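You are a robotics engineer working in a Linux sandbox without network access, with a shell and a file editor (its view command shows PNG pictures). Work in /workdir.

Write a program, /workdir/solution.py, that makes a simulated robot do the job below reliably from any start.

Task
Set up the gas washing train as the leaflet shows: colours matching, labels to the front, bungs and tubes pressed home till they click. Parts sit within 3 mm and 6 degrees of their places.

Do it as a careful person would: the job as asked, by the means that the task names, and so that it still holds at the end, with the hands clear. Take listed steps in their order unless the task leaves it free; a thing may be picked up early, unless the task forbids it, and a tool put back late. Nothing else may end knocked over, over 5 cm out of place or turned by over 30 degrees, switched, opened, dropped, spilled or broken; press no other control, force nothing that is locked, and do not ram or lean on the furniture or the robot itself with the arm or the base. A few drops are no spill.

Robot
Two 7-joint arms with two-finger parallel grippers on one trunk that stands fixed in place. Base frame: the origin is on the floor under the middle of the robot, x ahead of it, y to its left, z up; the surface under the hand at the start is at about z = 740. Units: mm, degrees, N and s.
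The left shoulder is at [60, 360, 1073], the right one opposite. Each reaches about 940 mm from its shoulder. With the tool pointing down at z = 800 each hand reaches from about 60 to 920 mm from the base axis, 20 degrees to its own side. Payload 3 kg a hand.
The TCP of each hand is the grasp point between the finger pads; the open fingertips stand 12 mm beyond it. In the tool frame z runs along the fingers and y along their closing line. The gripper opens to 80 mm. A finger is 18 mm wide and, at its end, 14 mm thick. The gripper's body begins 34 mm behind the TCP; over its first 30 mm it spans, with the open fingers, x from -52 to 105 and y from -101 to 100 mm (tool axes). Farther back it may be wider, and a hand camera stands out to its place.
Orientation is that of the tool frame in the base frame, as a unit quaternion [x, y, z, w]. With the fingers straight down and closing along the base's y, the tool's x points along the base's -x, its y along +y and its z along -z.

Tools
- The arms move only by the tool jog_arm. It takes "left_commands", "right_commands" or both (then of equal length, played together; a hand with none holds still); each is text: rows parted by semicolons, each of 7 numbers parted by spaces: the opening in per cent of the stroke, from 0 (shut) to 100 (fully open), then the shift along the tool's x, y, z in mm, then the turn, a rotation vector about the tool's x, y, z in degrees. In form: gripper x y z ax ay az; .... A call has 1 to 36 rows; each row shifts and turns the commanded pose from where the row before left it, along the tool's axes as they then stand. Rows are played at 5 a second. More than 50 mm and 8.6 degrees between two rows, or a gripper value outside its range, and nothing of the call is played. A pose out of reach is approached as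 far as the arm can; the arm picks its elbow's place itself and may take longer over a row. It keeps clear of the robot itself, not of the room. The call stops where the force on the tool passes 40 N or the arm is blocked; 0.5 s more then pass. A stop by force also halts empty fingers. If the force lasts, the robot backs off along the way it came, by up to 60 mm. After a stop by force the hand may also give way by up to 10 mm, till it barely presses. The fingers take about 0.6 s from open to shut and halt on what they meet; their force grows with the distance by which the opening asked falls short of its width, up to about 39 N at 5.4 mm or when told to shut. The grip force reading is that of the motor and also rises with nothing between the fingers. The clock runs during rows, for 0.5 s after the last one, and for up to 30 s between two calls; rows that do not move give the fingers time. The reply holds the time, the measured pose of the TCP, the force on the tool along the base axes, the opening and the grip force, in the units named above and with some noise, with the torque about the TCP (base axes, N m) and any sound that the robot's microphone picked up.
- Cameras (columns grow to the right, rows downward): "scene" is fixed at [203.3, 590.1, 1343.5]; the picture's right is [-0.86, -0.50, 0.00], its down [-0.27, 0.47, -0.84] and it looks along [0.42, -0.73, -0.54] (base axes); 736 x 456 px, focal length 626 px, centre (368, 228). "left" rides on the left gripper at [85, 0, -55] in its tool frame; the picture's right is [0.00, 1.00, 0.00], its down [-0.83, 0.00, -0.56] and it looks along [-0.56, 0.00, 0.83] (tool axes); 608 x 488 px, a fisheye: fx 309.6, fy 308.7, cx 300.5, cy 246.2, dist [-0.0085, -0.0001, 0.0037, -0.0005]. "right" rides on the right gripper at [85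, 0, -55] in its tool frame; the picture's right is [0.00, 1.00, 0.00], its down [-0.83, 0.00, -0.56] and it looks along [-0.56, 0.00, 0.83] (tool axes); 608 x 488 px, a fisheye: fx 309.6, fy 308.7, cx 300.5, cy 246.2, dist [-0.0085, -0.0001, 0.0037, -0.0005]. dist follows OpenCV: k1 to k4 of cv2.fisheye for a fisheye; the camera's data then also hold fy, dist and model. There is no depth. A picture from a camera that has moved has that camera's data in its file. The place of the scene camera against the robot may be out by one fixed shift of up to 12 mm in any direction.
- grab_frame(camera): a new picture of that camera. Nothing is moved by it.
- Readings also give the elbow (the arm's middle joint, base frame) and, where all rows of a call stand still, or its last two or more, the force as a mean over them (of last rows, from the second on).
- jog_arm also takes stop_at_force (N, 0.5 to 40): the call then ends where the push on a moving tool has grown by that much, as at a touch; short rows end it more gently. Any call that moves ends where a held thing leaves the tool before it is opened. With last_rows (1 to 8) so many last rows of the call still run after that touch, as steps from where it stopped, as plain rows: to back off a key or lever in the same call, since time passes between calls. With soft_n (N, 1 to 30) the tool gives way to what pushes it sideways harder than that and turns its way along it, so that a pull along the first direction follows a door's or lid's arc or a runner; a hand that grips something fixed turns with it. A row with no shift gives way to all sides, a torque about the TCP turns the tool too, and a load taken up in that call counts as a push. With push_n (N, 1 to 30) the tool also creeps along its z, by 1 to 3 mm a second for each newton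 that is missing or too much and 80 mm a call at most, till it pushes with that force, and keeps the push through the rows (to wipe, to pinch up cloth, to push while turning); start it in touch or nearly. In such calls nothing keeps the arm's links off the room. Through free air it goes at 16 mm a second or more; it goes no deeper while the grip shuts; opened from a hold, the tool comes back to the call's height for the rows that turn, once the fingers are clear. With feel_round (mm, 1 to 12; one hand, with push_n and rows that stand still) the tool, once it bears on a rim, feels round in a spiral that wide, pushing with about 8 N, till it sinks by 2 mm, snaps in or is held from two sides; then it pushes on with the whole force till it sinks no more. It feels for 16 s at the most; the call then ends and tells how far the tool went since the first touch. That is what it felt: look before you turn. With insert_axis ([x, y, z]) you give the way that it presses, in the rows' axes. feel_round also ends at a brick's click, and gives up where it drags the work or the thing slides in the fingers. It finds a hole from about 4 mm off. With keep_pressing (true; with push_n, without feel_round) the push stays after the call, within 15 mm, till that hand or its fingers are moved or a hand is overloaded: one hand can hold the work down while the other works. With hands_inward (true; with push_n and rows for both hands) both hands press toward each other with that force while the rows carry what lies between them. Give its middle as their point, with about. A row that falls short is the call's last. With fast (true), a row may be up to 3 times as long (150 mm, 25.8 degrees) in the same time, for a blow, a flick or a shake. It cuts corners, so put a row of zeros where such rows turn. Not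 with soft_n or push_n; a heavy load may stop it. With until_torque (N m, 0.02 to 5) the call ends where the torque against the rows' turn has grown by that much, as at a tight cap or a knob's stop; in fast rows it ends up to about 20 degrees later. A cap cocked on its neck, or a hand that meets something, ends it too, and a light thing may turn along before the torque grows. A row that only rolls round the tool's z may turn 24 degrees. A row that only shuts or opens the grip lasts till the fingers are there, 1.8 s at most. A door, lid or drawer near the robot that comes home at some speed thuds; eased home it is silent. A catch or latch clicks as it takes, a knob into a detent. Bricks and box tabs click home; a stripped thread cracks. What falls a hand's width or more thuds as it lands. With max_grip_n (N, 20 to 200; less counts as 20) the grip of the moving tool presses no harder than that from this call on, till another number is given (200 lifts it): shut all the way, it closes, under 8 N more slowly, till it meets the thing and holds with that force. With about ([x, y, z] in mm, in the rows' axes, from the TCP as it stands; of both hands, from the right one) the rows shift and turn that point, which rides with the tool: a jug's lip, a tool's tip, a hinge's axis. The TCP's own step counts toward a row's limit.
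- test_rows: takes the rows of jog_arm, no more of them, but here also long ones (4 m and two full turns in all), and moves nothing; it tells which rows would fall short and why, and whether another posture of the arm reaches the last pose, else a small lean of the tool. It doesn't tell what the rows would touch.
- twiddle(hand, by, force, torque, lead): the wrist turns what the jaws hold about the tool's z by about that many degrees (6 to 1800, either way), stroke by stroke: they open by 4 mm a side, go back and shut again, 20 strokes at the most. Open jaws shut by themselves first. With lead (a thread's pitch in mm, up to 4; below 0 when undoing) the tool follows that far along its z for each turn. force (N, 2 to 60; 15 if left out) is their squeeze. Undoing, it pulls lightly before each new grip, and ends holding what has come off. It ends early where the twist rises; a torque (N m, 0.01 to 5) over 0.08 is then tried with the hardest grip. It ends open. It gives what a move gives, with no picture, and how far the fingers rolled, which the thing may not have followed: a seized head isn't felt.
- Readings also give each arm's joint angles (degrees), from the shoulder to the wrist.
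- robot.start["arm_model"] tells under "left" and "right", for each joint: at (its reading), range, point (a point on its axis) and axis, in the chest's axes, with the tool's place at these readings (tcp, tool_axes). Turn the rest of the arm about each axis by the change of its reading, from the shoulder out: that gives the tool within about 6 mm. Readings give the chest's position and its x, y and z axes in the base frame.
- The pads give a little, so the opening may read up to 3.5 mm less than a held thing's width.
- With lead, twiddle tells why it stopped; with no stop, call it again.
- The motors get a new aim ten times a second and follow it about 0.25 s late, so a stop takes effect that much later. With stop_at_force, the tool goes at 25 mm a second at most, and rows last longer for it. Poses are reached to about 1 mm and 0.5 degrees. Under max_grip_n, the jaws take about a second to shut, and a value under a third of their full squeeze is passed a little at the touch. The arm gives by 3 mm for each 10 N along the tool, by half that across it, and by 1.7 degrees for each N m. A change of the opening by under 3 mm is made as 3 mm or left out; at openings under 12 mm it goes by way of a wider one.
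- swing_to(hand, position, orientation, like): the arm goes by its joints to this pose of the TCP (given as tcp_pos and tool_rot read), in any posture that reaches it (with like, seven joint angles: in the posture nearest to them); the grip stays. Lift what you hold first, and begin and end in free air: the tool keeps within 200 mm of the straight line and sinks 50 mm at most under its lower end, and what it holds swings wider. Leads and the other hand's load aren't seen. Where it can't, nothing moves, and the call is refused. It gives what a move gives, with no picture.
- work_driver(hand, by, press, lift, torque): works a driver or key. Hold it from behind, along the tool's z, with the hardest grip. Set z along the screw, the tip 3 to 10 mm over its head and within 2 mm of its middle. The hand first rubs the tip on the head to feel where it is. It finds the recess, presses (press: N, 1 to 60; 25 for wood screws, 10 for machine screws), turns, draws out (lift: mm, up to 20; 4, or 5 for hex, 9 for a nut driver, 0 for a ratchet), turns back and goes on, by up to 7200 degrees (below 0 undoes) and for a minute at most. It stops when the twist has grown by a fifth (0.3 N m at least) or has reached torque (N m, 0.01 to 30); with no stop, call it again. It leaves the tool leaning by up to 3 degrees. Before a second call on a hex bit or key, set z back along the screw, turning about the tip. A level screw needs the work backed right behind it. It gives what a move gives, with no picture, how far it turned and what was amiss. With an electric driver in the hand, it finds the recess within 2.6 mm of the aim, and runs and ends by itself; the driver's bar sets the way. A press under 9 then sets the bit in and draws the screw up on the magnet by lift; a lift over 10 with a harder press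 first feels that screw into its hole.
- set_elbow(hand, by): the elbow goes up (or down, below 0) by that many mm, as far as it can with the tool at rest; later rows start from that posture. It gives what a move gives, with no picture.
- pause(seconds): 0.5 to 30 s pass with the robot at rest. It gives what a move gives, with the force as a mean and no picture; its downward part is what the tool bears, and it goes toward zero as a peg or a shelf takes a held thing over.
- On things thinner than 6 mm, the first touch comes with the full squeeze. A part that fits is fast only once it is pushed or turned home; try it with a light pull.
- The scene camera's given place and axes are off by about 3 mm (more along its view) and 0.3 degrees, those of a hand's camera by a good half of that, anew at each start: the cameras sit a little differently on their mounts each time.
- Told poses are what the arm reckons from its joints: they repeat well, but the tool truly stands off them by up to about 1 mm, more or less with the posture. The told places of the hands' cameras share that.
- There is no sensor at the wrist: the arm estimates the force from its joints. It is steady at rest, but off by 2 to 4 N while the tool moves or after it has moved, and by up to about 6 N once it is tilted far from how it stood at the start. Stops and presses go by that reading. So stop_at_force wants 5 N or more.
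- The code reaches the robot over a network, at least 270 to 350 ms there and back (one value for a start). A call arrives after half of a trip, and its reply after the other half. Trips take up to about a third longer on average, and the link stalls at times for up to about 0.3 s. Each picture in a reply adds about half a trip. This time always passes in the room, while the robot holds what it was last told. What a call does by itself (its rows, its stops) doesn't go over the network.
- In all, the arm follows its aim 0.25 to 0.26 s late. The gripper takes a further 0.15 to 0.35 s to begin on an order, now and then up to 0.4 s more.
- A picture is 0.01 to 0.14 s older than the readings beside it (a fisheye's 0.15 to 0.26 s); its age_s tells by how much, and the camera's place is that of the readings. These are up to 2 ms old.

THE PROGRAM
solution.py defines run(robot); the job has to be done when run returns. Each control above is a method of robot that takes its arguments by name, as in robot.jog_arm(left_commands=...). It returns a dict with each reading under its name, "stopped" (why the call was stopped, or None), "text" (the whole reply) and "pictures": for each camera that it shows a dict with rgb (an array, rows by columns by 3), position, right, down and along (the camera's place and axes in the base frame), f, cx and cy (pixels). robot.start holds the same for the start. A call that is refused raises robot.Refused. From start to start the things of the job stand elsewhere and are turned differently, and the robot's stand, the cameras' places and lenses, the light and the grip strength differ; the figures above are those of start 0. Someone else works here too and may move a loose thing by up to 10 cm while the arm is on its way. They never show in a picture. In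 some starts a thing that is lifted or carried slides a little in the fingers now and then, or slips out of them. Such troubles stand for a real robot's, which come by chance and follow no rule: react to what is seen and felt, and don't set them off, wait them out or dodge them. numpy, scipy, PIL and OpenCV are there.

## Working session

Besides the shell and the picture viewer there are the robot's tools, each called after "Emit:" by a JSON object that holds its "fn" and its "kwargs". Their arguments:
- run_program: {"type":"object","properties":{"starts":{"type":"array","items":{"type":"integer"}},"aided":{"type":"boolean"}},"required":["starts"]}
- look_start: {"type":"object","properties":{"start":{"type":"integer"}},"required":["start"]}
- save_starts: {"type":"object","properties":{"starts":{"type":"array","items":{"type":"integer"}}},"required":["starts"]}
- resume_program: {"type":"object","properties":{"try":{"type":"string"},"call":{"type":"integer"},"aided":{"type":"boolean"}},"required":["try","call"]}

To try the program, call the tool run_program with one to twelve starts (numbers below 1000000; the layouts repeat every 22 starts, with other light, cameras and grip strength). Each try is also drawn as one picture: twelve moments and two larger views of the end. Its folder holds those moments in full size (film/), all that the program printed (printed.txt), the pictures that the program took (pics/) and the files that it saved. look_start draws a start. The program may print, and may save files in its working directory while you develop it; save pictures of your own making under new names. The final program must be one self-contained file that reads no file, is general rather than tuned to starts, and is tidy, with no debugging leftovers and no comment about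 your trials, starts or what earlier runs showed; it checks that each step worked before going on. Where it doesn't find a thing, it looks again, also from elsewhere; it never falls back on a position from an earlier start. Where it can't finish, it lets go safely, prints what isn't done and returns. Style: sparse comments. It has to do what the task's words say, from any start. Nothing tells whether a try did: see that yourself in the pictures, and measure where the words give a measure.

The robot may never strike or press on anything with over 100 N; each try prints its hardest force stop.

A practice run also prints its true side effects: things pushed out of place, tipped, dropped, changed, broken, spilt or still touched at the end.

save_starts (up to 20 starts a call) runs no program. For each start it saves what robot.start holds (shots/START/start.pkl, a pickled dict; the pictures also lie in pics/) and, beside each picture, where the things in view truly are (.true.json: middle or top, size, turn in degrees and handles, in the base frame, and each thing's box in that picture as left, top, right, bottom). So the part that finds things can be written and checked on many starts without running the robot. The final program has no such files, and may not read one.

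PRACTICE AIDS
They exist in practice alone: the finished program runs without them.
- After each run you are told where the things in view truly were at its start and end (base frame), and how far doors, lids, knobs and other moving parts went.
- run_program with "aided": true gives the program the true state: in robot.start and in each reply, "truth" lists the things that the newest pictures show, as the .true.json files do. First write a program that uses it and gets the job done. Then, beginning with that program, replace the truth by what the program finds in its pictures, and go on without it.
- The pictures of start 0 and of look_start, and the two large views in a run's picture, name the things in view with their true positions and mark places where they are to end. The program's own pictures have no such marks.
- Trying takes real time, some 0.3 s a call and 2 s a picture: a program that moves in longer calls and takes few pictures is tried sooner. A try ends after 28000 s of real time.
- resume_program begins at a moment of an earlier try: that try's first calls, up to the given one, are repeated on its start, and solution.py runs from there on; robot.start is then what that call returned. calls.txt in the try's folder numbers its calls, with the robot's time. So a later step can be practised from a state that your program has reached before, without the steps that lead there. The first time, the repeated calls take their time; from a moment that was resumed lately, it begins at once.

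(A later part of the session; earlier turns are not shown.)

Emit:
{"fn": "run_program", "kwargs": {"starts": [59,60,61,62,63,65,67,74], "aided": true}}

```text
start 59: the program ran to its end; ended at 788 s after 416 calls; force stops 0; side effects: none; picture: runs/024_start59/film.png
truly, at the start (base frame, mm): generator bottle middle [399.0, -197.0, 782.0], turned -121.0 degrees; wash bottle middle [680.0, 332.0, 782.0], turned -162.0 degrees; trap bottle middle [740.0, 257.0, 782.0], turned 97.0 degrees; red bung middle [609.0, 258.0, 753.0], turned -65.0 degrees; blue bung middle [609.0, -247.0, 753.0], turned -68.0 degrees; yellow bung middle [526.0, -174.0, 753.0], turned 32.0 degrees; blue link tube middle [735.0, 75.0, 805.0], turned -90.0 degrees; yellow link tube middle [735.0, -94.0, 805.0], turned -90.0 degrees; thistle funnel middle [733.0, -268.0, 750.0], turned -29.0 degrees; drying tube middle [735.0, 155.0, 848.0], turned -90.0 degrees; sodium ball middle [599.0, 450.0, 763.0], turned -90.0 degrees; tubing rack middle [735.0, 10.0, 783.0], turned -90.0 degrees; chloride ball middle [661.0, 450.0, 772.0], turned -90.0 degrees; chloride ball middle [599.0, 510.0, 772.0], turned -90.0 degrees
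truly, at the end (base frame, mm): generator bottle middle [585.0, 100.0, 788.0], turned -91.0 degrees; wash bottle middle [585.0, 10.0, 788.0], turned -90.0 degrees; trap bottle middle [586.0, -80.0, 788.0], turned -90.0 degrees; red bung middle [585.0, 100.0, 831.0], turned -91.0 degrees; blue bung middle [585.0, 10.0, 831.0], turned -91.0 degrees; yellow bung middle [586.0, -80.0, 831.0], turned -90.0 degrees; blue link tube middle [585.0, 50.0, 823.0], turned -89.0 degrees; yellow link tube middle [585.0, -40.0, 823.0], turned -90.0 degrees; thistle funnel middle [585.0, 100.0, 844.0], turned -54.0 degrees; drying tube middle [586.0, -91.0, 866.0], turned -90.0 degrees; sodium ball middle [599.0, 450.0, 763.0], turned -90.0 degrees; chloride ball middle [599.0, 510.0, 772.0], turned -90.0 degrees; chloride ball middle [661.0, 450.0, 772.0], turned -90.0 degrees; peg board middle [630.0, 510.0, 751.0], turned -90.0 degrees; sodium ball middle [599.0, 570.0, 763.0], turned -90.0 degrees; sodium ball middle [661.0, 510.0, 763.0], turned -90.0 degrees

start 60: the program ran to its end; ended at 1086 s after 612 calls; force stops 0; side effects: none; picture: runs/024_start60/film.png
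truly, at the start (base frame, mm): generator bottle middle [542.0, 137.0, 782.0], turned -146.0 degrees; wash bottle middle [864.0, 249.0, 782.0], turned -72.0 degrees; trap bottle middle [518.0, 280.0, 782.0], turned -179.0 degrees; red bung middle [700.0, 156.0, 753.0], turned -85.0 degrees; blue bung middle [590.0, -208.0, 753.0], turned 73.0 degrees; yellow bung middle [609.0, -113.0, 753.0], turned -126.0 degrees; blue link tube middle [778.0, 129.0, 805.0], turned -88.0 degrees; yellow link tube middle [783.0, -40.0, 805.0], turned -88.0 degrees; thistle funnel middle [873.0, -60.0, 749.0], turned 163.0 degrees; drying tube middle [775.0, 210.0, 848.0], turned -88.0 degrees; sodium ball middle [649.0, 500.0, 763.0], turned -90.0 degrees; chloride ball middle [711.0, 500.0, 772.0], turned -90.0 degrees; chloride ball middle [649.0, 560.0, 772.0], turned -90.0 degrees; sodium ball middle [711.0, 560.0, 763.0], turned -90.0 degrees; peg board middle [680.0, 560.0, 751.0], turned -90.0 degrees; tubing rack middle [780.0, 65.0, 783.0], turned -88.0 degrees
truly, at the end (base frame, mm): generator bottle middle [635.0, 150.0, 788.0], turned -91.0 degrees; wash bottle middle [635.0, 60.0, 788.0], turned -91.0 degrees; trap bottle middle [636.0, -30.0, 788.0], turned -90.0 degrees; red bung middle [635.0, 150.0, 831.0], turned -91.0 degrees; blue bung middle [635.0, 60.0, 831.0], turned -91.0 degrees; yellow bung middle [636.0, -30.0, 831.0], turned -89.0 degrees; blue link tube middle [635.0, 99.0, 823.0], turned -90.0 degrees; yellow link tube middle [635.0, 9.0, 823.0], turned -90.0 degrees; thistle funnel middle [635.0, 150.0, 844.0], turned 18.0 degrees; drying tube middle [636.0, -41.0, 866.0], turned -105.0 degrees; sodium ball middle [649.0, 500.0, 763.0],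 turned -90.0 degrees; chloride ball middle [649.0, 560.0, 772.0], turned -90.0 degrees
the blue bung slipped out: looking again.

start 61: the program ran to its end; ended at 756 s after 411 calls; force stops 0; side effects: none; picture: runs/024_start61/film.png
truly, at the start (base frame, mm): generator bottle middle [508.0, -17.0, 782.0], turned -12.0 degrees; wash bottle middle [684.0, 412.0, 782.0], turned 34.0 degrees; trap bottle middle [469.0, 149.0, 782.0], turned -107.0 degrees; red bung middle [616.0, 282.0, 753.0], turned -153.0 degrees; blue bung middle [748.0, -160.0, 753.0], turned -122.0 degrees; yellow bung middle [612.0, -134.0, 753.0], turned -111.0 degrees; blue link tube middle [785.0, 125.0, 805.0], turned -90.0 degrees; yellow link tube middle [785.0, -44.0, 805.0], turned -90.0 degrees; thistle funnel middle [859.0, 87.0, 752.0], turned -133.0 degrees; drying tube middle [785.0, 205.0, 848.0], turned -90.0 degrees; tubing rack middle [785.0, 60.0, 783.0], turned -90.0 degrees; sodium ball middle [649.0, 500.0, 763.0], turned -90.0 degrees; chloride ball middle [711.0, 500.0, 772.0], turned -90.0 degrees; chloride ball middle [649.0, 560.0, 772.0], turned -90.0 degrees
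truly, at the end (base frame, mm): generator bottle middle [635.0, 151.0, 788.0], turned -90.0 degrees; wash bottle middle [636.0, 61.0, 788.0], turned -90.0 degrees; trap bottle middle [636.0, -29.0, 788.0], turned -90.0 degrees; red bung middle [635.0, 151.0, 831.0], turned -90.0 degrees; blue bung middle [636.0, 61.0, 831.0], turned -91.0 degrees; yellow bung middle [636.0, -29.0, 831.0], turned -90.0 degrees; blue link tube middle [635.0, 100.0, 823.0], turned -89.0 degrees; yellow link tube middle [636.0, 10.0, 823.0], turned -90.0 degrees; thistle funnel middle [860.0, 86.0, 752.0], turned -58.0 degrees; drying tube middle [636.0, -40.0, 866.0], turned -90.0 degrees; sodium ball middle [649.0, 500.0, 763.0], turned -90.0 degrees; chloride ball middle [649.0, 560.0, 772.0], turned -90.0 degrees
the yellow bottle isn't where it was: looking again.
The thistle funnel isn't in place.

start 62: the program ran to its end; ended at 2266 s after 1236 calls; force stops 2, the hardest at 51 N; side effects: none; picture: runs/024_start62/film.png
truly, at the start (base frame, mm): generator bottle middle [454.0, 34.0, 782.0], turned 77.0 degrees; wash bottle middle [676.0, 385.0, 782.0], turned -97.0 degrees; trap bottle middle [552.0, 288.0, 782.0], turned -83.0 degrees; red bung middle [623.0, 274.0, 753.0], turned -66.0 degrees; blue bung middle [765.0, -169.0, 753.0], turned -67.0 degrees; yellow bung middle [567.0, -186.0, 753.0], turned 160.0 degrees; blue link tube middle [757.0, 148.0, 805.0], turned -91.0 degrees; yellow link tube middle [754.0, -21.0, 805.0], turned -91.0 degrees; thistle funnel middle [589.0, 306.0, 750.0], turned 4.0 degrees; drying tube middle [759.0, 228.0, 848.0], turned -91.0 degrees; sodium ball middle [599.0, 500.0, 763.0], turned -90.0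 degrees; chloride ball middle [661.0, 500.0, 772.0], turned -90.0 degrees; chloride ball middle [599.0, 560.0, 772.0], turned -90.0 degrees
truly, at the end (base frame, mm): generator bottle middle [586.0, 151.0, 788.0], turned -90.0 degrees; wash bottle middle [586.0, 61.0, 788.0], turned -90.0 degrees; trap bottle middle [490.0, 309.0, 765.0], turned 16.0 degrees; red bung middle [586.0, 151.0, 831.0], turned -89.0 degrees; blue bung middle [586.0, 61.0, 831.0], turned -91.0 degrees; yellow bung middle [567.0, -186.0, 753.0], turned 160.0 degrees; blue link tube middle [586.0, 100.0, 823.0], turned -90.0 degrees; yellow link tube middle [755.0, -21.0, 805.0], turned -91.0 degrees; thistle funnel middle [600.0, 364.0, 750.0], turned 163.0 degrees; drying tube middle [761.0, 228.0, 848.0], turned -91.0 degrees; sodium ball middle [599.0, 500.0, 763.0], turned -90.0 degrees; chloride ball middle [599.0, 560.0, 772.0], turned -90.0 degrees; chloride ball middle [661.0, 500.0, 772.0], turned -90.0 degrees
the yellow bottle slipped out: looking again.
the hand met something at the thistle funnel: looking again.
the hand met something at the thistle funnel: looking again.
the hand met something at the thistle funnel: looking again.
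the hand met something at the thistle funnel: looking again.
the hand met something at the thistle funnel: looking again.
the hand met something at the thistle funnel: looking again.
the hand met something at the thistle funnel: looking again.
the hand met something at the thistle funnel: looking again.
the hand met something at the thistle funnel: looking again.
the hand met something at the thistle funnel: looking again.
the hand met something at the thistle funnel: looking again.
the hand met something at the thistle funnel: looking again.
The yellow bottle isn't in place.
The yellow bung isn't in place.
The yellow link tube isn't in place.
The thistle funnel isn't in place.
The drying tube isn't in place.

start 63: the program ran to its end; ended at 776 s after 430 calls; force stops 0; side effects: none; picture: runs/024_start63/film.png
truly, at the start (base frame, mm): generator bottle middle [506.0, -388.0, 782.0], turned 110.0 degrees; wash bottle middle [762.0, 166.0, 782.0], turned -89.0 degrees; trap bottle middle [675.0, 38.0, 782.0], turned 78.0 degrees; red bung middle [676.0, 145.0, 753.0], turned -41.0 degrees; blue bung middle [635.0, -263.0, 753.0], turned 26.0 degrees; yellow bung middle [546.0, -216.0, 753.0], turned -36.0 degrees; blue link tube middle [763.0, -6.0, 805.0], turned -93.0 degrees; yellow link tube middle [756.0, -175.0, 805.0], turned -93.0 degrees; thistle funnel middle [428.0, -38.0, 749.0], turned 20.0 degrees; drying tube middle [767.0, 74.0, 848.0], turned -93.0 degrees; tubing rack middle [760.0, -71.0, 783.0], turned -93.0 degrees; chloride ball middle [661.0, 400.0, 772.0], turned -90.0 degrees; sodium ball middle [599.0, 400.0, 763.0], turned -90.0 degrees; leaflet middle [937.0, 55.0, 873.0], turned -89.0 degrees; thumb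 nut middle [760.0, 396.0, 755.0], turned 90.0 degrees; chloride ball middle [599.0, 460.0, 772.0], turned -90.0 degrees
truly, at the end (base frame, mm): generator bottle middle [585.0, 49.0, 788.0], turned -90.0 degrees; wash bottle middle [585.0, -40.0, 788.0], turned -90.0 degrees; trap bottle middle [585.0, -130.0, 788.0], turned -89.0 degrees; red bung middle [585.0, 49.0, 831.0], turned -90.0 degrees; blue bung middle [585.0, -40.0, 831.0], turned -91.0 degrees; yellow bung middle [585.0, -130.0, 831.0], turned -89.0 degrees; blue link tube middle [585.0, -1.0, 823.0], turned -90.0 degrees; yellow link tube middle [585.0, -91.0, 823.0], turned -90.0 degrees; thistle funnel middle [585.0, 49.0, 844.0], turned -15.0 degrees; drying tube middle [586.0, -141.0, 866.0], turned -106.0 degrees; sodium ball middle [599.0, 400.0, 763.0], turned -90.0 degrees; chloride ball middle [599.0, 460.0, 772.0], turned -90.0 degrees; chloride ball middle [661.0, 400.0, 772.0], turned -90.0 degrees; sodium ball middle [599.0, 520.0, 763.0], turned -90.0 degrees; peg board middle [630.0, 460.0, 751.0], turned -90.0 degrees; sodium ball middle [661.0, 460.0, 763.0], turned -90.0 degrees

start 65: the program ran to its end; ended at 1235 s after 646 calls; force stops 0; side effects: none; picture: runs/024_start65/film.png
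truly, at the start (base frame, mm): generator bottle middle [561.0, 53.0, 782.0], turned 127.0 degrees; wash bottle middle [723.0, 353.0, 782.0], turned 10.0 degrees; trap bottle middle [577.0, 379.0, 782.0], turned 169.0 degrees; red bung middle [708.0, 280.0, 753.0], turned -79.0 degrees; blue bung middle [787.0, -226.0, 753.0], turned 25.0 degrees; yellow bung middle [620.0, -138.0, 753.0], turned 173.0 degrees; blue link tube middle [794.0, 142.0, 805.0], turned -90.0 degrees; yellow link tube middle [794.0, -27.0, 805.0], turned -90.0 degrees; thistle funnel middle [777.0, -315.0, 749.0], turned -61.0 degrees; drying tube middle [794.0, 222.0, 848.0], turned -90.0 degrees; tubing rack middle [794.0, 77.0, 783.0], turned -90.0 degrees; sodium ball middle [649.0, 500.0, 763.0], turned -90.0 degrees
truly, at the end (base frame, mm): generator bottle middle [635.0, 150.0, 788.0], turned -89.0 degrees; wash bottle middle [634.0, 61.0, 788.0], turned -90.0 degrees; trap bottle middle [635.0, -30.0, 788.0], turned -90.0 degrees; red bung middle [635.0, 150.0, 831.0], turned -90.0 degrees; blue bung middle [634.0, 61.0, 831.0], turned -89.0 degrees; yellow bung middle [635.0, -30.0, 831.0], turned -90.0 degrees; blue link tube middle [912.0, 185.0, 788.0], turned 77.0 degrees; yellow link tube middle [794.0, -27.0, 805.0], turned -90.0 degrees; thistle funnel middle [635.0, 150.0, 844.0], turned -14.0 degrees; drying tube middle [875.0, 176.0, 754.0], turned -124.0 degrees; sodium ball middle [649.0, 500.0, 763.0], turned -90.0 degrees; chloride ball middle [649.0, 560.0, 772.0], turned -90.0 degrees
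no clear way: looking again.
the blue link tube isn't where it was: looking again.
the blue link tube isn't where it was: looking again.
the blue link tube isn't where it was: looking again.
the blue link tube isn't where it was: looking again.
the blue link tube isn't where it was: looking again.
the drying tube slid in the fingers: looking again.
The blue link tube isn't in place.
The yellow link tube isn't in place.
The drying tube isn't in place.

start 67: the program ran to its end; ended at 806 s after 456 calls; force stops 0; side effects: none; picture: runs/024_start67/film.png
truly, at the start (base frame, mm): generator bottle middle [867.0, -29.0, 782.0], turned 123.0 degrees; wash bottle middle [566.0, 236.0, 782.0], turned -50.0 degrees; trap bottle middle [544.0, 57.0, 782.0], turned -120.0 degrees; red bung middle [577.0, 152.0, 753.0], turned -57.0 degrees; blue bung middle [597.0, -188.0, 753.0], turned 21.0 degrees; yellow bung middle [707.0, -135.0, 753.0], turned -150.0 degrees; blue link tube middle [785.0, 75.0, 805.0], turned -90.0 degrees; yellow link tube middle [785.0, -94.0, 805.0], turned -90.0 degrees; thistle funnel middle [728.0, 61.0, 749.0], turned -9.0 degrees; drying tube middle [785.0, 155.0, 848.0], turned -90.0 degrees; tubing rack middle [785.0, 10.0, 783.0], turned -90.0 degrees; sodium ball middle [649.0, 450.0, 763.0], turned -90.0 degrees; chloride ball middle [711.0, 450.0, 772.0], turned -90.0 degrees
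truly, at the end (base frame, mm): generator bottle middle [635.0, 100.0, 788.0], turned -89.0 degrees; wash bottle middle [636.0, 10.0, 788.0], turned -90.0 degrees; trap bottle middle [635.0, -80.0, 788.0], turned -91.0 degrees; red bung middle [635.0, 100.0, 831.0], turned -90.0 degrees; blue bung middle [636.0, 10.0, 831.0], turned -89.0 degrees; yellow bung middle [635.0, -80.0, 831.0], turned -91.0 degrees; blue link tube middle [635.0, 50.0, 823.0], turned -90.0 degrees; yellow link tube middle [636.0, -41.0, 823.0], turned -91.0 degrees; thistle funnel middle [635.0, 100.0, 844.0], turned -30.0 degrees; drying tube middle [635.0, -91.0, 866.0], turned -105.0 degrees; sodium ball middle [649.0, 450.0, 763.0], turned -90.0 degrees; chloride ball middle [649.0, 510.0, 772.0], turned -90.0 degrees; chloride ball middle [711.0, 450.0, 772.0], turned -90.0 degrees

start 74: the program ran to its end; ended at 785 s after 442 calls; force stops 0; side effects: none; picture: runs/024_start74/film.png
truly, at the start (base frame, mm): generator bottle middle [820.0, 4.0, 782.0], turned 136.0 degrees; wash bottle middle [824.0, 278.0, 782.0], turned 148.0 degrees; trap bottle middle [436.0, 230.0, 782.0], turned 70.0 degrees; red bung middle [633.0, 181.0, 753.0], turned 100.0 degrees; blue bung middle [570.0, -187.0, 753.0], turned 25.0 degrees; yellow bung middle [686.0, -206.0, 753.0], turned -150.0 degrees; blue link tube middle [735.0, 75.0, 805.0], turned -90.0 degrees; yellow link tube middle [735.0, -94.0, 805.0], turned -90.0 degrees; thistle funnel middle [661.0, -37.0, 749.0], turned -8.0 degrees; drying tube middle [735.0, 155.0, 848.0], turned -90.0 degrees; tubing rack middle [735.0, 10.0, 783.0], turned -90.0 degrees; sodium ball middle [599.0, 450.0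, 763.0], turned -90.0 degrees; chloride ball middle [661.0, 450.0, 772.0], turned -90.0 degrees
truly, at the end (base frame, mm): generator bottle middle [585.0, 100.0, 788.0], turned -90.0 degrees; wash bottle middle [585.0, 10.0, 788.0], turned -89.0 degrees; trap bottle middle [586.0, -80.0, 788.0], turned -90.0 degrees; red bung middle [585.0, 100.0, 831.0], turned -89.0 degrees; blue bung middle [585.0, 10.0, 831.0], turned -95.0 degrees; yellow bung middle [586.0, -80.0, 831.0], turned -90.0 degrees; blue link tube middle [585.0, 50.0, 823.0], turned -89.0 degrees; yellow link tube middle [585.0, -40.0, 823.0], turned -89.0 degrees; thistle funnel middle [585.0, 100.0, 844.0], turned -15.0 degrees; drying tube middle [586.0, -91.0, 866.0], turned -180.0 degrees; sodium ball middle [599.0, 450.0, 763.0], turned -90.0 degrees; chloride ball middle [599.0, 510.0, 772.0], turned -90.0 degrees; chloride ball middle [661.0, 450.0, 772.0], turned -90.0 degrees; peg board middle [630.0, 510.0, 751.0], turned -90.0 degrees; sodium ball middle [599.0, 570.0, 763.0], turned -90.0 degrees; sodium ball middle [661.0, 510.0, 763.0], turned -90.0 degrees
```

```bash
cd /workdir; cat > ov <<'E'
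#!/bin/bash
# ./ov RUN... : the moves of a run in brief
for r in "$@"; do for d in /workdir/runs/$r*; do echo -n "== ${d##*/}"; grep -E "MOVE|TROUBLE|^#[0-9]+ (lower|press|DROP)" $d/log.txt | sed -E 's/ tool .*//; s/=== MOVE //; s/ (left|right) / /; s/ tube//; s/thistle //; s/!!! TROUBLE/!!/; s/(red|blue|yellow) (bo|bu|li)[a-z]*/\1\2/; s/red/r/; s/blue/b/; s/yellow/y/; s/funnel/fun/; s/drying/dry/' | awk '{ if ($2=="lower") printf(" %.0f", $3); else if ($2=="DROP") printf(" DROP"); else if ($2=="press") printf(" P%s",substr($3,1,1)); else if ($2=="!!") {printf(" !%s-%s-%s",substr($1,2),$(NF-1),$NF)} else printf(" |%s %s%s",substr($1,2),$2,($3=="fit"?"":">"))}' | cut -c1-${W:-700}; echo; done; done
E
./ov 024; ./lg 024_start65 272 300 170 | grep -vE "^[0-9]+ (jog|swi) . +p"
```

```text
== 024_start59 |36 rbo 14 -0 |63 bbo 15 1 |92 ybo> 1 |107 ybo 14 0 |138 rbu 1 PT |169 bbu -0 PT |202 ybu 1 PT |235 bli 0 1 PT |278 yli 28 1 PT |320 fun> 0 |341 fun 1 PT |376 dry 1 PT

== 024_start60 |36 rbu> 0 |59 rbo 0 |82 bbo> -0 |107 bbo 14 0 |137 ybo 13 -1 |164 rbu 0 PT |196 bbu !212-slipped-out |248 bbu 1 PT |284 ybu 11 1 PT |333 bli 29 1 PT |379 yli 2 1 PT |423 fun> 0 |444 fun 78 77 77 77 77 77 83 83 1 PT |524 dry 29 28 30 30 30 30 29 29 1 PT

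== 024_start61 |36 rbo 14 0 |61 bbo> -0 |84 bbo 0 |109 ybo !113-it-was |155 ybo 14 0 |183 rbu 1 PT |217 bbu 1 PT |250 ybu 1 PT |284 bli 29 1 PT |327 yli 2 1 PT |371 dry 1 PT |404 fun>

== 024_start62 |36 rbo -0 |62 bbo 0 |92 ybo !106-slipped-out |176 rbu 11 2 PT |217 bbu 1 PT |254 bli 1 1 PT |297 fun !307-the-fun |378 fun !387-the-fun |456 fun !465-the-fun |534 fun !543-the-fun |612 fun !621-the-fun |690 fun !699-the-fun |768 fun !777-the-fun |846 fun !855-the-fun |924 fun !933-the-fun |1002 fun !1011-the-fun |1080 fun !1089-the-fun |1158 fun !1167-the-fun

== 024_start63 |36 rbo 15 1 |67 bbo> -0 |89 bbo 14 0 |115 ybo> 0 |133 ybo 15 1 |162 rbu 2 PT |193 bbu 1 PT |230 ybu 1 PT |260 bli 29 2 PT |302 yli 28 1 PT |345 fun 79 78 2 PT |391 dry 2 PT

== 024_start65 |36 rbo 14 0 |63 bbo 15 0 |92 ybo 14 -0 |119 rbu 1 PT |152 bbu 1 PT |187 ybu 0 PT |223 bli !239-clear-way |283 bli !287-it-was |323 bli !327-it-was |363 bli !367-it-was |404 bli !409-it-was |448 bli !452-it-was |488 fun> -0 |510 fun 1 PT |545 dry !566-the-fingers

== 024_start67 |36 fun> 0 |63 rbo> |67 rbo> |71 rbo> |75 rbo> 0 |99 rbo 1 |124 bbo 0 |152 ybo 15 1 |178 rbu 1 PT |212 bbu 1 PT |248 ybu 12 12 2 PT |300 bli 1 1 PT |342 yli 1 1 PT |383 fun 2 PT |418 dry 2 PT

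== 024_start74 |36 fun> 0 |58 rbo> 1 |82 rbo 0 |108 bbo -1 |138 ybo -0 |171 rbu 0 PT |211 bbu 1 PT |247 ybu 0 PT |279 bli 0 -0 PT |321 yli 26 -0 PT |365 fun 2 PT |405 dry 1 PT

#283 === MOVE blue link tube right fit 3.61 tool [628.0 58.0 858.0 y-130.0 l180.0] to [635.9 99.6 876.0 y-90.4 l180.0] cpu63
#287 refit blue link tube 2 [632.6 59.9 856.0 y-133.5 l0.0] 0.10 0.12 T[917,191,788] y87 l145
#287 !!! TROUBLE the blue link tube isn't where it was
289 jog r stop=14 p[598.4,81.9,1008.6] w80.0 F[-1.1,-2.6,1.0]  
```

```bash
cd /workdir && wc -l src/*.py && cat src/a_base.py src/b_camera.py
```

```text
  101 src/a_base.py
  258 src/b_camera.py
  216 src/c_arm.py
  141 src/d_find.py
  392 src/e_parts.py
  296 src/f_plan.py
  351 src/g_job.py
 1755 total
"""Sets up the gas washing train: bottles, bungs, link tubes, thistle funnel, drying tube."""
import collections
import contextlib
import copy
import functools
import itertools

import cv2
import numpy as np
from scipy import ndimage
from scipy.optimize import least_squares, linear_sum_assignment
from scipy.spatial.transform import Rotation

HANDS = ("left", "right")
COLOURS = ("red", "blue", "yellow")
TABLE = 740.0
X, Y, Z = np.eye(3)


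def unit(v):
    return v / np.maximum(np.linalg.norm(v, axis=-1, keepdims=True), 1e-9)


def wrap(angle, period=360.0):
    return (angle + period / 2) % period - period / 2


def heading(angle):
    return np.array([np.cos(np.radians(angle)), np.sin(np.radians(angle)), 0.0])


def bearing(v):
    return float(np.degrees(np.arctan2(v[1], v[0])))


def turn(axis, angle):
    return Rotation.from_rotvec(np.radians(angle) * np.asarray(axis, float)).as_matrix()


def rotvec(matrix):
    return np.degrees(Rotation.from_matrix(matrix).as_rotvec())


def frame(position=(0, 0, 0), rotation=np.eye(3)):
    pose = np.eye(4)
    pose[:3, :3], pose[:3, 3] = rotation, position
    return pose


def upright(x, y, z, yaw):
    return frame((x, y, z), turn(Z, yaw))


def inverse(pose):
    return frame(-pose[:3, :3].T @ pose[:3, 3], pose[:3, :3].T)


def apply(pose, points):
    return np.asarray(points, float) @ pose[:3, :3].T + pose[:3, 3]


def shifted(pose, offset):
    return frame(pose[:3, 3] + offset, pose[:3, :3])


def raised(poses, height):
    poses = np.array(poses)
    poses[..., 2, 3] += height
    return poses


def nudged(pose, x):
    """The pose moved by x[:3] and turned by the rotation vector x[3:], in its own axes."""
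    return pose @ frame(x[:3], Rotation.from_rotvec(np.radians(x[3:6])).as_matrix())


def gap(a, b):
    """Distance and angle between two poses."""
    return np.linalg.norm(a[:3, 3] - b[:3, 3]), np.linalg.norm(rotvec(a[:3, :3].T @ b[:3, :3]))


def lean(pose):
    return float(np.degrees(np.arccos(np.clip(pose[2, 2], -1, 1))))


def plate(points, half_x, half_y, corner=0.0):
    """Signed distance in the plane from a rectangle with round corners."""
    x, y = np.abs(points[..., 0]) - half_x + corner, np.abs(points[..., 1]) - half_y + corner
    return np.hypot(np.maximum(x, 0), np.maximum(y, 0)) + np.minimum(np.maximum(x, y), 0) - corner


def solid(centre, half, corner=0.0, rotation=np.eye(3)):
    """A box whose upright edges are rounded: a cylinder, if they are rounded all the way."""
    return frame(centre, rotation), np.array(half, float), corner


def distance(shape, points):
    pose, half, corner = shape
    local = (points - pose[:3, 3]) @ pose[:3, :3]
    flat, high = plate(local, half[0], half[1], corner), np.abs(local[..., 2]) - half[2]
    return np.hypot(np.maximum(flat, 0), np.maximum(high, 0)) + np.minimum(np.maximum(flat, high), 0)


# ---------------------------------------------------------------- pictures

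DOWN = np.diag([-1.0, 1.0, -1.0])
MOUNT = frame((85, 0, -55), turn(Y, -34.18) @ np.array([Y, -X, Z]).T)
STRENGTHS = {"redness": (1, -1, 0), "blueness": (-1, 0, 1), "yellowness": (0.5, 0.5, -1), "warmth": (1, 0, -1),
             "red fill": (0, -1, 0), "blue fill": (-1, 0, 0), "yellow fill": (0, 0, -1), "white fill": (0, 0, 1)}
TINTS = {"red tint": (1, 0.4), "blue tint": (-0.5, 0.5), "yellow tint": (0, -1), "white tint": (-0.5, 0.5)}
TABLE_RGB = np.array([94.0, 111.0, 106.0])


def told_pose(picture):
    u, _, vt = np.linalg.svd(np.array([picture["right"], picture["down"], picture["along"]], float).T)
    return frame(picture["position"], u @ vt)


def sample(image, pixels):
    flat = np.asarray(pixels, np.float32).reshape(-1, 2)
    flat = np.pad(flat, ((0, -len(flat) % 256), (0, 0))).reshape(-1, 256, 2)
    values = cv2.remap(image, flat, None, cv2.INTER_LINEAR, borderMode=cv2.BORDER_REPLICATE)
    values = values.reshape((-1,) + image.shape[2:])[:int(np.prod(pixels.shape[:-1]))]
    return values.reshape(pixels.shape[:-1] + image.shape[2:])


def white_balance(pictures):
    """Gains that give the bench, which fills most of these pictures, its usual tint."""
    bench = np.median(np.concatenate([p["rgb"][30:330, 120:480].reshape(-1, 3) for p in pictures]), 0)
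    return TABLE_RGB / bench


class View:
    """A hand camera's picture with the camera's pose."""

    def __init__(self, picture, pose, opening=80.0, balance=np.ones(3), hand=None, mount=MOUNT):
        self.rgb = (picture["rgb"] * balance).astype(np.float32)
        self.pose, self.eye, self.opening, self.hand = pose, pose[:3, 3], opening, hand
        self.focal = np.array([picture["f"], picture["fy"]])
        self.centre = np.array([picture["cx"], picture["cy"]]) - 0.5
        self.dist = np.asarray(picture["dist"], float)
        self.free = self.free_mask(inverse(mount))
        self.channels = {}

    def stretch(self, angle):
        k, a = self.dist, angle * angle
        return 1 + a * (k[0] + a * (k[1] + a * (k[2] + a * k[3])))

    def pixels(self, d):
        r = np.hypot(d[..., 0], d[..., 1]) + 1e-9
        angle = np.minimum(np.arctan2(r, d[..., 2]), 1.6)
        return self.centre + self.focal * d[..., :2] * (angle * self.stretch(angle) / r)[..., None]

    def project(self, points):
        return self.pixels((np.asarray(points, float) - self.eye) @ self.pose[:3, :3])

    def rays(self, pixels):
        xy = (np.asarray(pixels, float) - self.centre) / self.focal
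        r = np.linalg.norm(xy, axis=-1, keepdims=True) + 1e-9
        angle = r / self.stretch(r / self.stretch(r))
        return np.concatenate([xy / r * np.sin(angle), np.cos(angle)], -1) @ self.pose[:3, :3].T

    def on_level(self, pixels, z):
        d = self.rays(pixels)
        return self.eye + d * ((z - self.eye[2]) / np.minimum(d[..., 2], -1e-3))[..., None]

    def free_mask(self, to_camera):
        """The pixels that show the room and not the gripper or the lens's dark corners."""
        h, w = self.rgb.shape[:2]
        mask = np.zeros((h, w), np.uint8)
        cv2.circle(mask, tuple(int(c) for c in self.centre), 318, 1, -1)
        edge = [(19, y, -31) for y in np.linspace(-130, 130, 15)]
        body = np.vstack([self.pixels(apply(to_camera, edge)), [(w, h), (0, h)]])
        cv2.fillPoly(mask, [body.astype(np.int32)], 0)
        for side in (-1, 1):
            for rings in (((-1, 15.5, 12.5), (-1, 16, -7)), ((7, 16, -5), (14, 29, -24), (5, 29, -36))):
                corners = [(x, side * (self.opening / 2 + y), z)
                           for *ys, z in rings for y in ys for x in (-10.5, 10.5)]
                hull = cv2.convexHull(self.pixels(apply(to_camera, corners)).astype(np.int32))
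                cv2.fillConvexPoly(mask, hull, 0)
        mask[[0, 1, -2, -1]] = 0
        mask[:, [0, 1, -2, -1]] = 0
        return mask.astype(np.float32)

    def moved(self, pose):
        """The same picture with the camera's pose given in other axes."""
        view = copy.copy(self)
        view.pose, view.eye = pose, pose[:3, 3]
        return view

    def without(self, solids):
        """The same picture with these solids masked out."""
        view = copy.copy(self)
        view.free = self.free.copy()
        for pose, half, corner in solids:
            rim = np.array([np.clip((half[0] + 2) * heading(a) * (1 if corner == half[0] else 2), -half - 2, half + 2)
                            for a in range(0, 360, 15)])
            points = apply(pose, np.vstack([rim + z * (half[2] + 1) * Z for z in np.linspace(-1, 1, 5)]))
            cv2.fillConvexPoly(view.free, cv2.convexHull(self.project(points).astype(np.int32)), 0)
        return view

    def shows(self, pixels):
        return sample(self.free, pixels) > 0.99

    def __getitem__(self, name):
        """A channel of the picture: brightness, or how much each pixel has of a colour (0 to 1)."""
        if name not in self.channels:
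            self.channels[name] = channel(self.rgb, name).astype(np.float32)
        return self.channels[name]

    def warp(self, name, points):
        """A channel's values at points of the room, and which of these points are in view."""
        pixels = self.project(points)
        return sample(self.rgb if name == "rgb" else self[name], pixels), self.shows(pixels)


def ramp(value, low, high):
    return np.clip((value - low) / (high - low), 0, 1)


def channel(rgb, name):
    """Brightness, the strength of a colour (for edges), or how surely a pixel is of a colour (0 to 1)."""
    if name == "light":
        return np.log(rgb.mean(2) + 12)
    if name == "pallor":
        return np.log(rgb[..., 2] + 12)
    if name == "dark":
        light = cv2.GaussianBlur(channel(rgb, "light"), (0, 0), 0.7)
        return ramp(cv2.morphologyEx(light, cv2.MORPH_BLACKHAT, np.ones((15, 15))), 0.08, 0.45)
    if name == "glint":
        pallor = cv2.GaussianBlur(channel(rgb, "pallor"), (0, 0), 1.0)
        return ramp(cv2.morphologyEx(pallor, cv2.MORPH_TOPHAT, np.ones((13, 13))), 0.03, 0.2)
    if name in STRENGTHS:
        return rgb @ np.float32(STRENGTHS[name]) / 100
    red, green, blue = np.moveaxis(np.log(cv2.GaussianBlur(rgb, (0, 0), 0.7) + 6), 2, 0)
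    r, b = red - green, blue - green
    if name in TINTS:
        return TINTS[name][0] * r + TINTS[name][1] * b
    if name == "red":
        return ramp(r - 0.7 * np.abs(b), 0.05, 0.6)
    if name == "blue":
        return ramp(np.minimum(b, -r), 0.06, 0.42)
    if name == "yellow":
        return ramp(-b - 1.5 * np.abs(r - 0.1), 0.22, 0.65)
    if name == "wood":
        return ramp(r, 0.0, 0.12) * ramp(-b, 0.05, 0.18) * ramp(-b - 1.5 * r, 0.45, 0.3) * ramp(r + b, 0.3, 0.15)
    if name == "white":
        return ramp(np.hypot(r - 0.02, b + 0.02), 0.24, 0.1)
    if name == "bench":
        return ramp(np.abs(r + 0.2), 0.14, 0.09) * ramp(np.abs(b + 0.03), 0.2, 0.13)
    raise KeyError(name)


def floor_grid(xs, ys, z):
    return np.stack(np.broadcast_arrays(np.asarray(xs)[:, None], np.asarray(ys)[None, :], z), -1)


# ---------------------------------------------------------------- fitting outlines to edges

def segment(a, b, outward, count, trim=0.12):
    """Points along an edge, its direction, and the direction toward the brighter side."""
    a, b = np.asarray(a, float), np.asarray(b, float)
    points = a + np.linspace(trim, 1 - trim, count)[:, None] * (b - a)
    return np.stack([points, np.tile(unit(b - a), (count, 1)), np.tile(outward, (count, 1))])


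def circle(centre, radius, sign, count, start=0.0, end=360.0):
    a = np.radians(np.linspace(start, end, count, endpoint=False) + (end - start) / count / 2)
    radial = np.stack([np.cos(a), np.sin(a), 0 * a], 1)
    return np.stack([np.asarray(centre) + radius * radial, np.cross(Z, radial), sign * radial])


def bore(centre, eye, count=14):
    """The dark part of a chamfered hole in a level face as seen from the eye, darker inside."""
    outline = circle((0, 0, 0), 3.05, 1, count)
    points = outline[0] + 0.8 * (eye - centre) / (eye - centre)[2] * (1, 1, 0)
    outline[0] = centre + points * np.minimum(4.2 / np.linalg.norm(points, axis=1, keepdims=True), 1)
    return outline


def rod_outline(a, b, radius_a, radius_b, eye, count=6):
    """The silhouette of a round rod as seen from the eye, brighter inside."""
    axis = unit(b - a)
    side = unit(np.cross(axis, eye - a))
    toward = np.cross(side, axis)
    graze = np.arccos(np.clip(radius_a / ((eye - a) @ toward), 0, 0.99))
    lines = [segment(a + radius_a * n, b + radius_b * n, -n, count)
             for n in (np.cos(graze) * toward + k * np.sin(graze) * side for k in (-1, 1))]
    for end, radius, out in ((a, radius_a, -axis), (b, radius_b, axis)):
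        sweep = np.linspace(-0.8, 0.8, count)[:, None]
        angle = np.pi - sweep * (np.pi - graze) if (eye - end) @ out > 0 else sweep * graze
        radial = np.cos(angle) * toward + np.sin(angle) * side
        lines.append(np.stack([end + radius * radial, np.cross(axis, radial), -unit(radial + out)]))
    return np.concatenate(lines, 1)


def placed(outline, pose):
    return np.stack([apply(pose, outline[0]), outline[1] @ pose[:3, :3].T, outline[2] @ pose[:3, :3].T])


def find_edges(view, name, outline, reach, floor, masked=True):
    """For each outline point, the strongest rise of a channel across it, within reach pixels."""
    points, tangent, outward = outline
    at = view.project(points)
    along = unit(view.project(points + 0.2 * tangent) - at)
    normal = np.stack([-along[:, 1], along[:, 0]], 1)
    normal *= np.sign(((view.project(points + 0.2 * outward) - at) * normal).sum(1))[:, None]
    steps = np.arange(-reach - 1, reach + 1.01, 0.5)
    line = at[:, None] + steps[None, :, None] * normal[:, None]
    profile = sum(sample(view[name], line + w * along[:, None]) for w in (-1, 0, 1)) / 3
    slope = 2 * ndimage.gaussian_filter1d(profile, 1.6, axis=1, order=1)
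    best = (slope * np.exp(-0.35 * (steps / reach) ** 2))[:, 2:-2].argmax(1) + 2
    low, peak, high = (slope[np.arange(len(at)), best + k] for k in (-1, 0, 1))
    offset = steps[best] + 0.5 * np.clip(0.5 * (low - high) / np.minimum(low - 2 * peak + high, -1e-9), -1, 1)
    seen = (view.shows(at) if masked else np.ones(len(at), bool)) & np.isfinite(floor)
    good = seen & (peak > floor) & (peak >= 0.97 * np.maximum(low, high))
    return at + offset[:, None] * normal, normal, good, seen


def fit_outline(views, outlines, start, spread, reaches=(8, 4, 2)):
    """Adjusts the numbers x till outlines(x, view), a list of (channel, floor, outline), lie on edges.

    Returns x and the share of the points in view that ended on an edge."""
    def forgive_strays(z):
        on_edge = np.arange(len(z)) < len(z) - len(start)
        return np.where(on_edge, [np.log1p(z), 1 / (1 + z), -1 / (1 + z) ** 2], [z, 1 + 0 * z, 0 * z])

    x, share = np.array(start, float), 0.0
    for reach in reaches:
        found = [[find_edges(v, name, outline, reach, floor, v.hand is not None)
                  for name, floor, outline in outlines(x, v)] for v in views]

        def misfit(x):
            parts = [((view.project(outline[0][good]) - at[good]) * normal[good]).sum(1)
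                     for view, edges in zip(views, found)
                     for (_, _, outline), (at, normal, good, _) in zip(outlines(x, view), edges)]
            return np.concatenate(parts + [0.3 * (x - start) / spread])

        result = least_squares(misfit, x, loss=forgive_strays, f_scale=max(0.4, reach / 5), max_nfev=12)
        seen = sum(edge[3].sum() for edges in found for edge in edges)
        x, share = result.x, (np.abs(result.fun[:-len(x)]) < 0.9).sum() / max(seen, 12)
    return x, share


def calibrate_mount(pictures, opening):
    """The camera's true place on the gripper, from where the black finger pads lie in its pictures."""
    a, b, c, d, e, f = np.array([(8.8, 9.12, 9.72), (8.8, -0.8, 9.39), (8.8, 9.4, -5.43), (8.8, 8.1, -5.83),
                                 (-8.8, 8.42, -5.44), (-8.8, 0.1, -5.47)]) + opening / 2 * Y
    pad = np.concatenate([segment(a, b, Z, 8, 0.15), segment(a, c, Y, 12, 0.15),
                          segment(d, e, Y, 12, 0.15), segment(e, f, -X, 6, 0.15)], 1)
    pads = np.concatenate([pad, pad * (1, -1, 1)], 1)

    def mount(x):
        return nudged(MOUNT, (x[0], x[1], x[2], 0, 0, x[3]))

    x, share = fit_outline([View(p, MOUNT) for p in pictures],
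                           lambda x, _: [("light", 0.04, placed(pads, MOUNT @ inverse(mount(x))))],
                           np.zeros(4), np.array([5, 5, 5, 0.3]), (14, 8, 4, 2))
    return mount(x) if share > 0.6 else MOUNT
```

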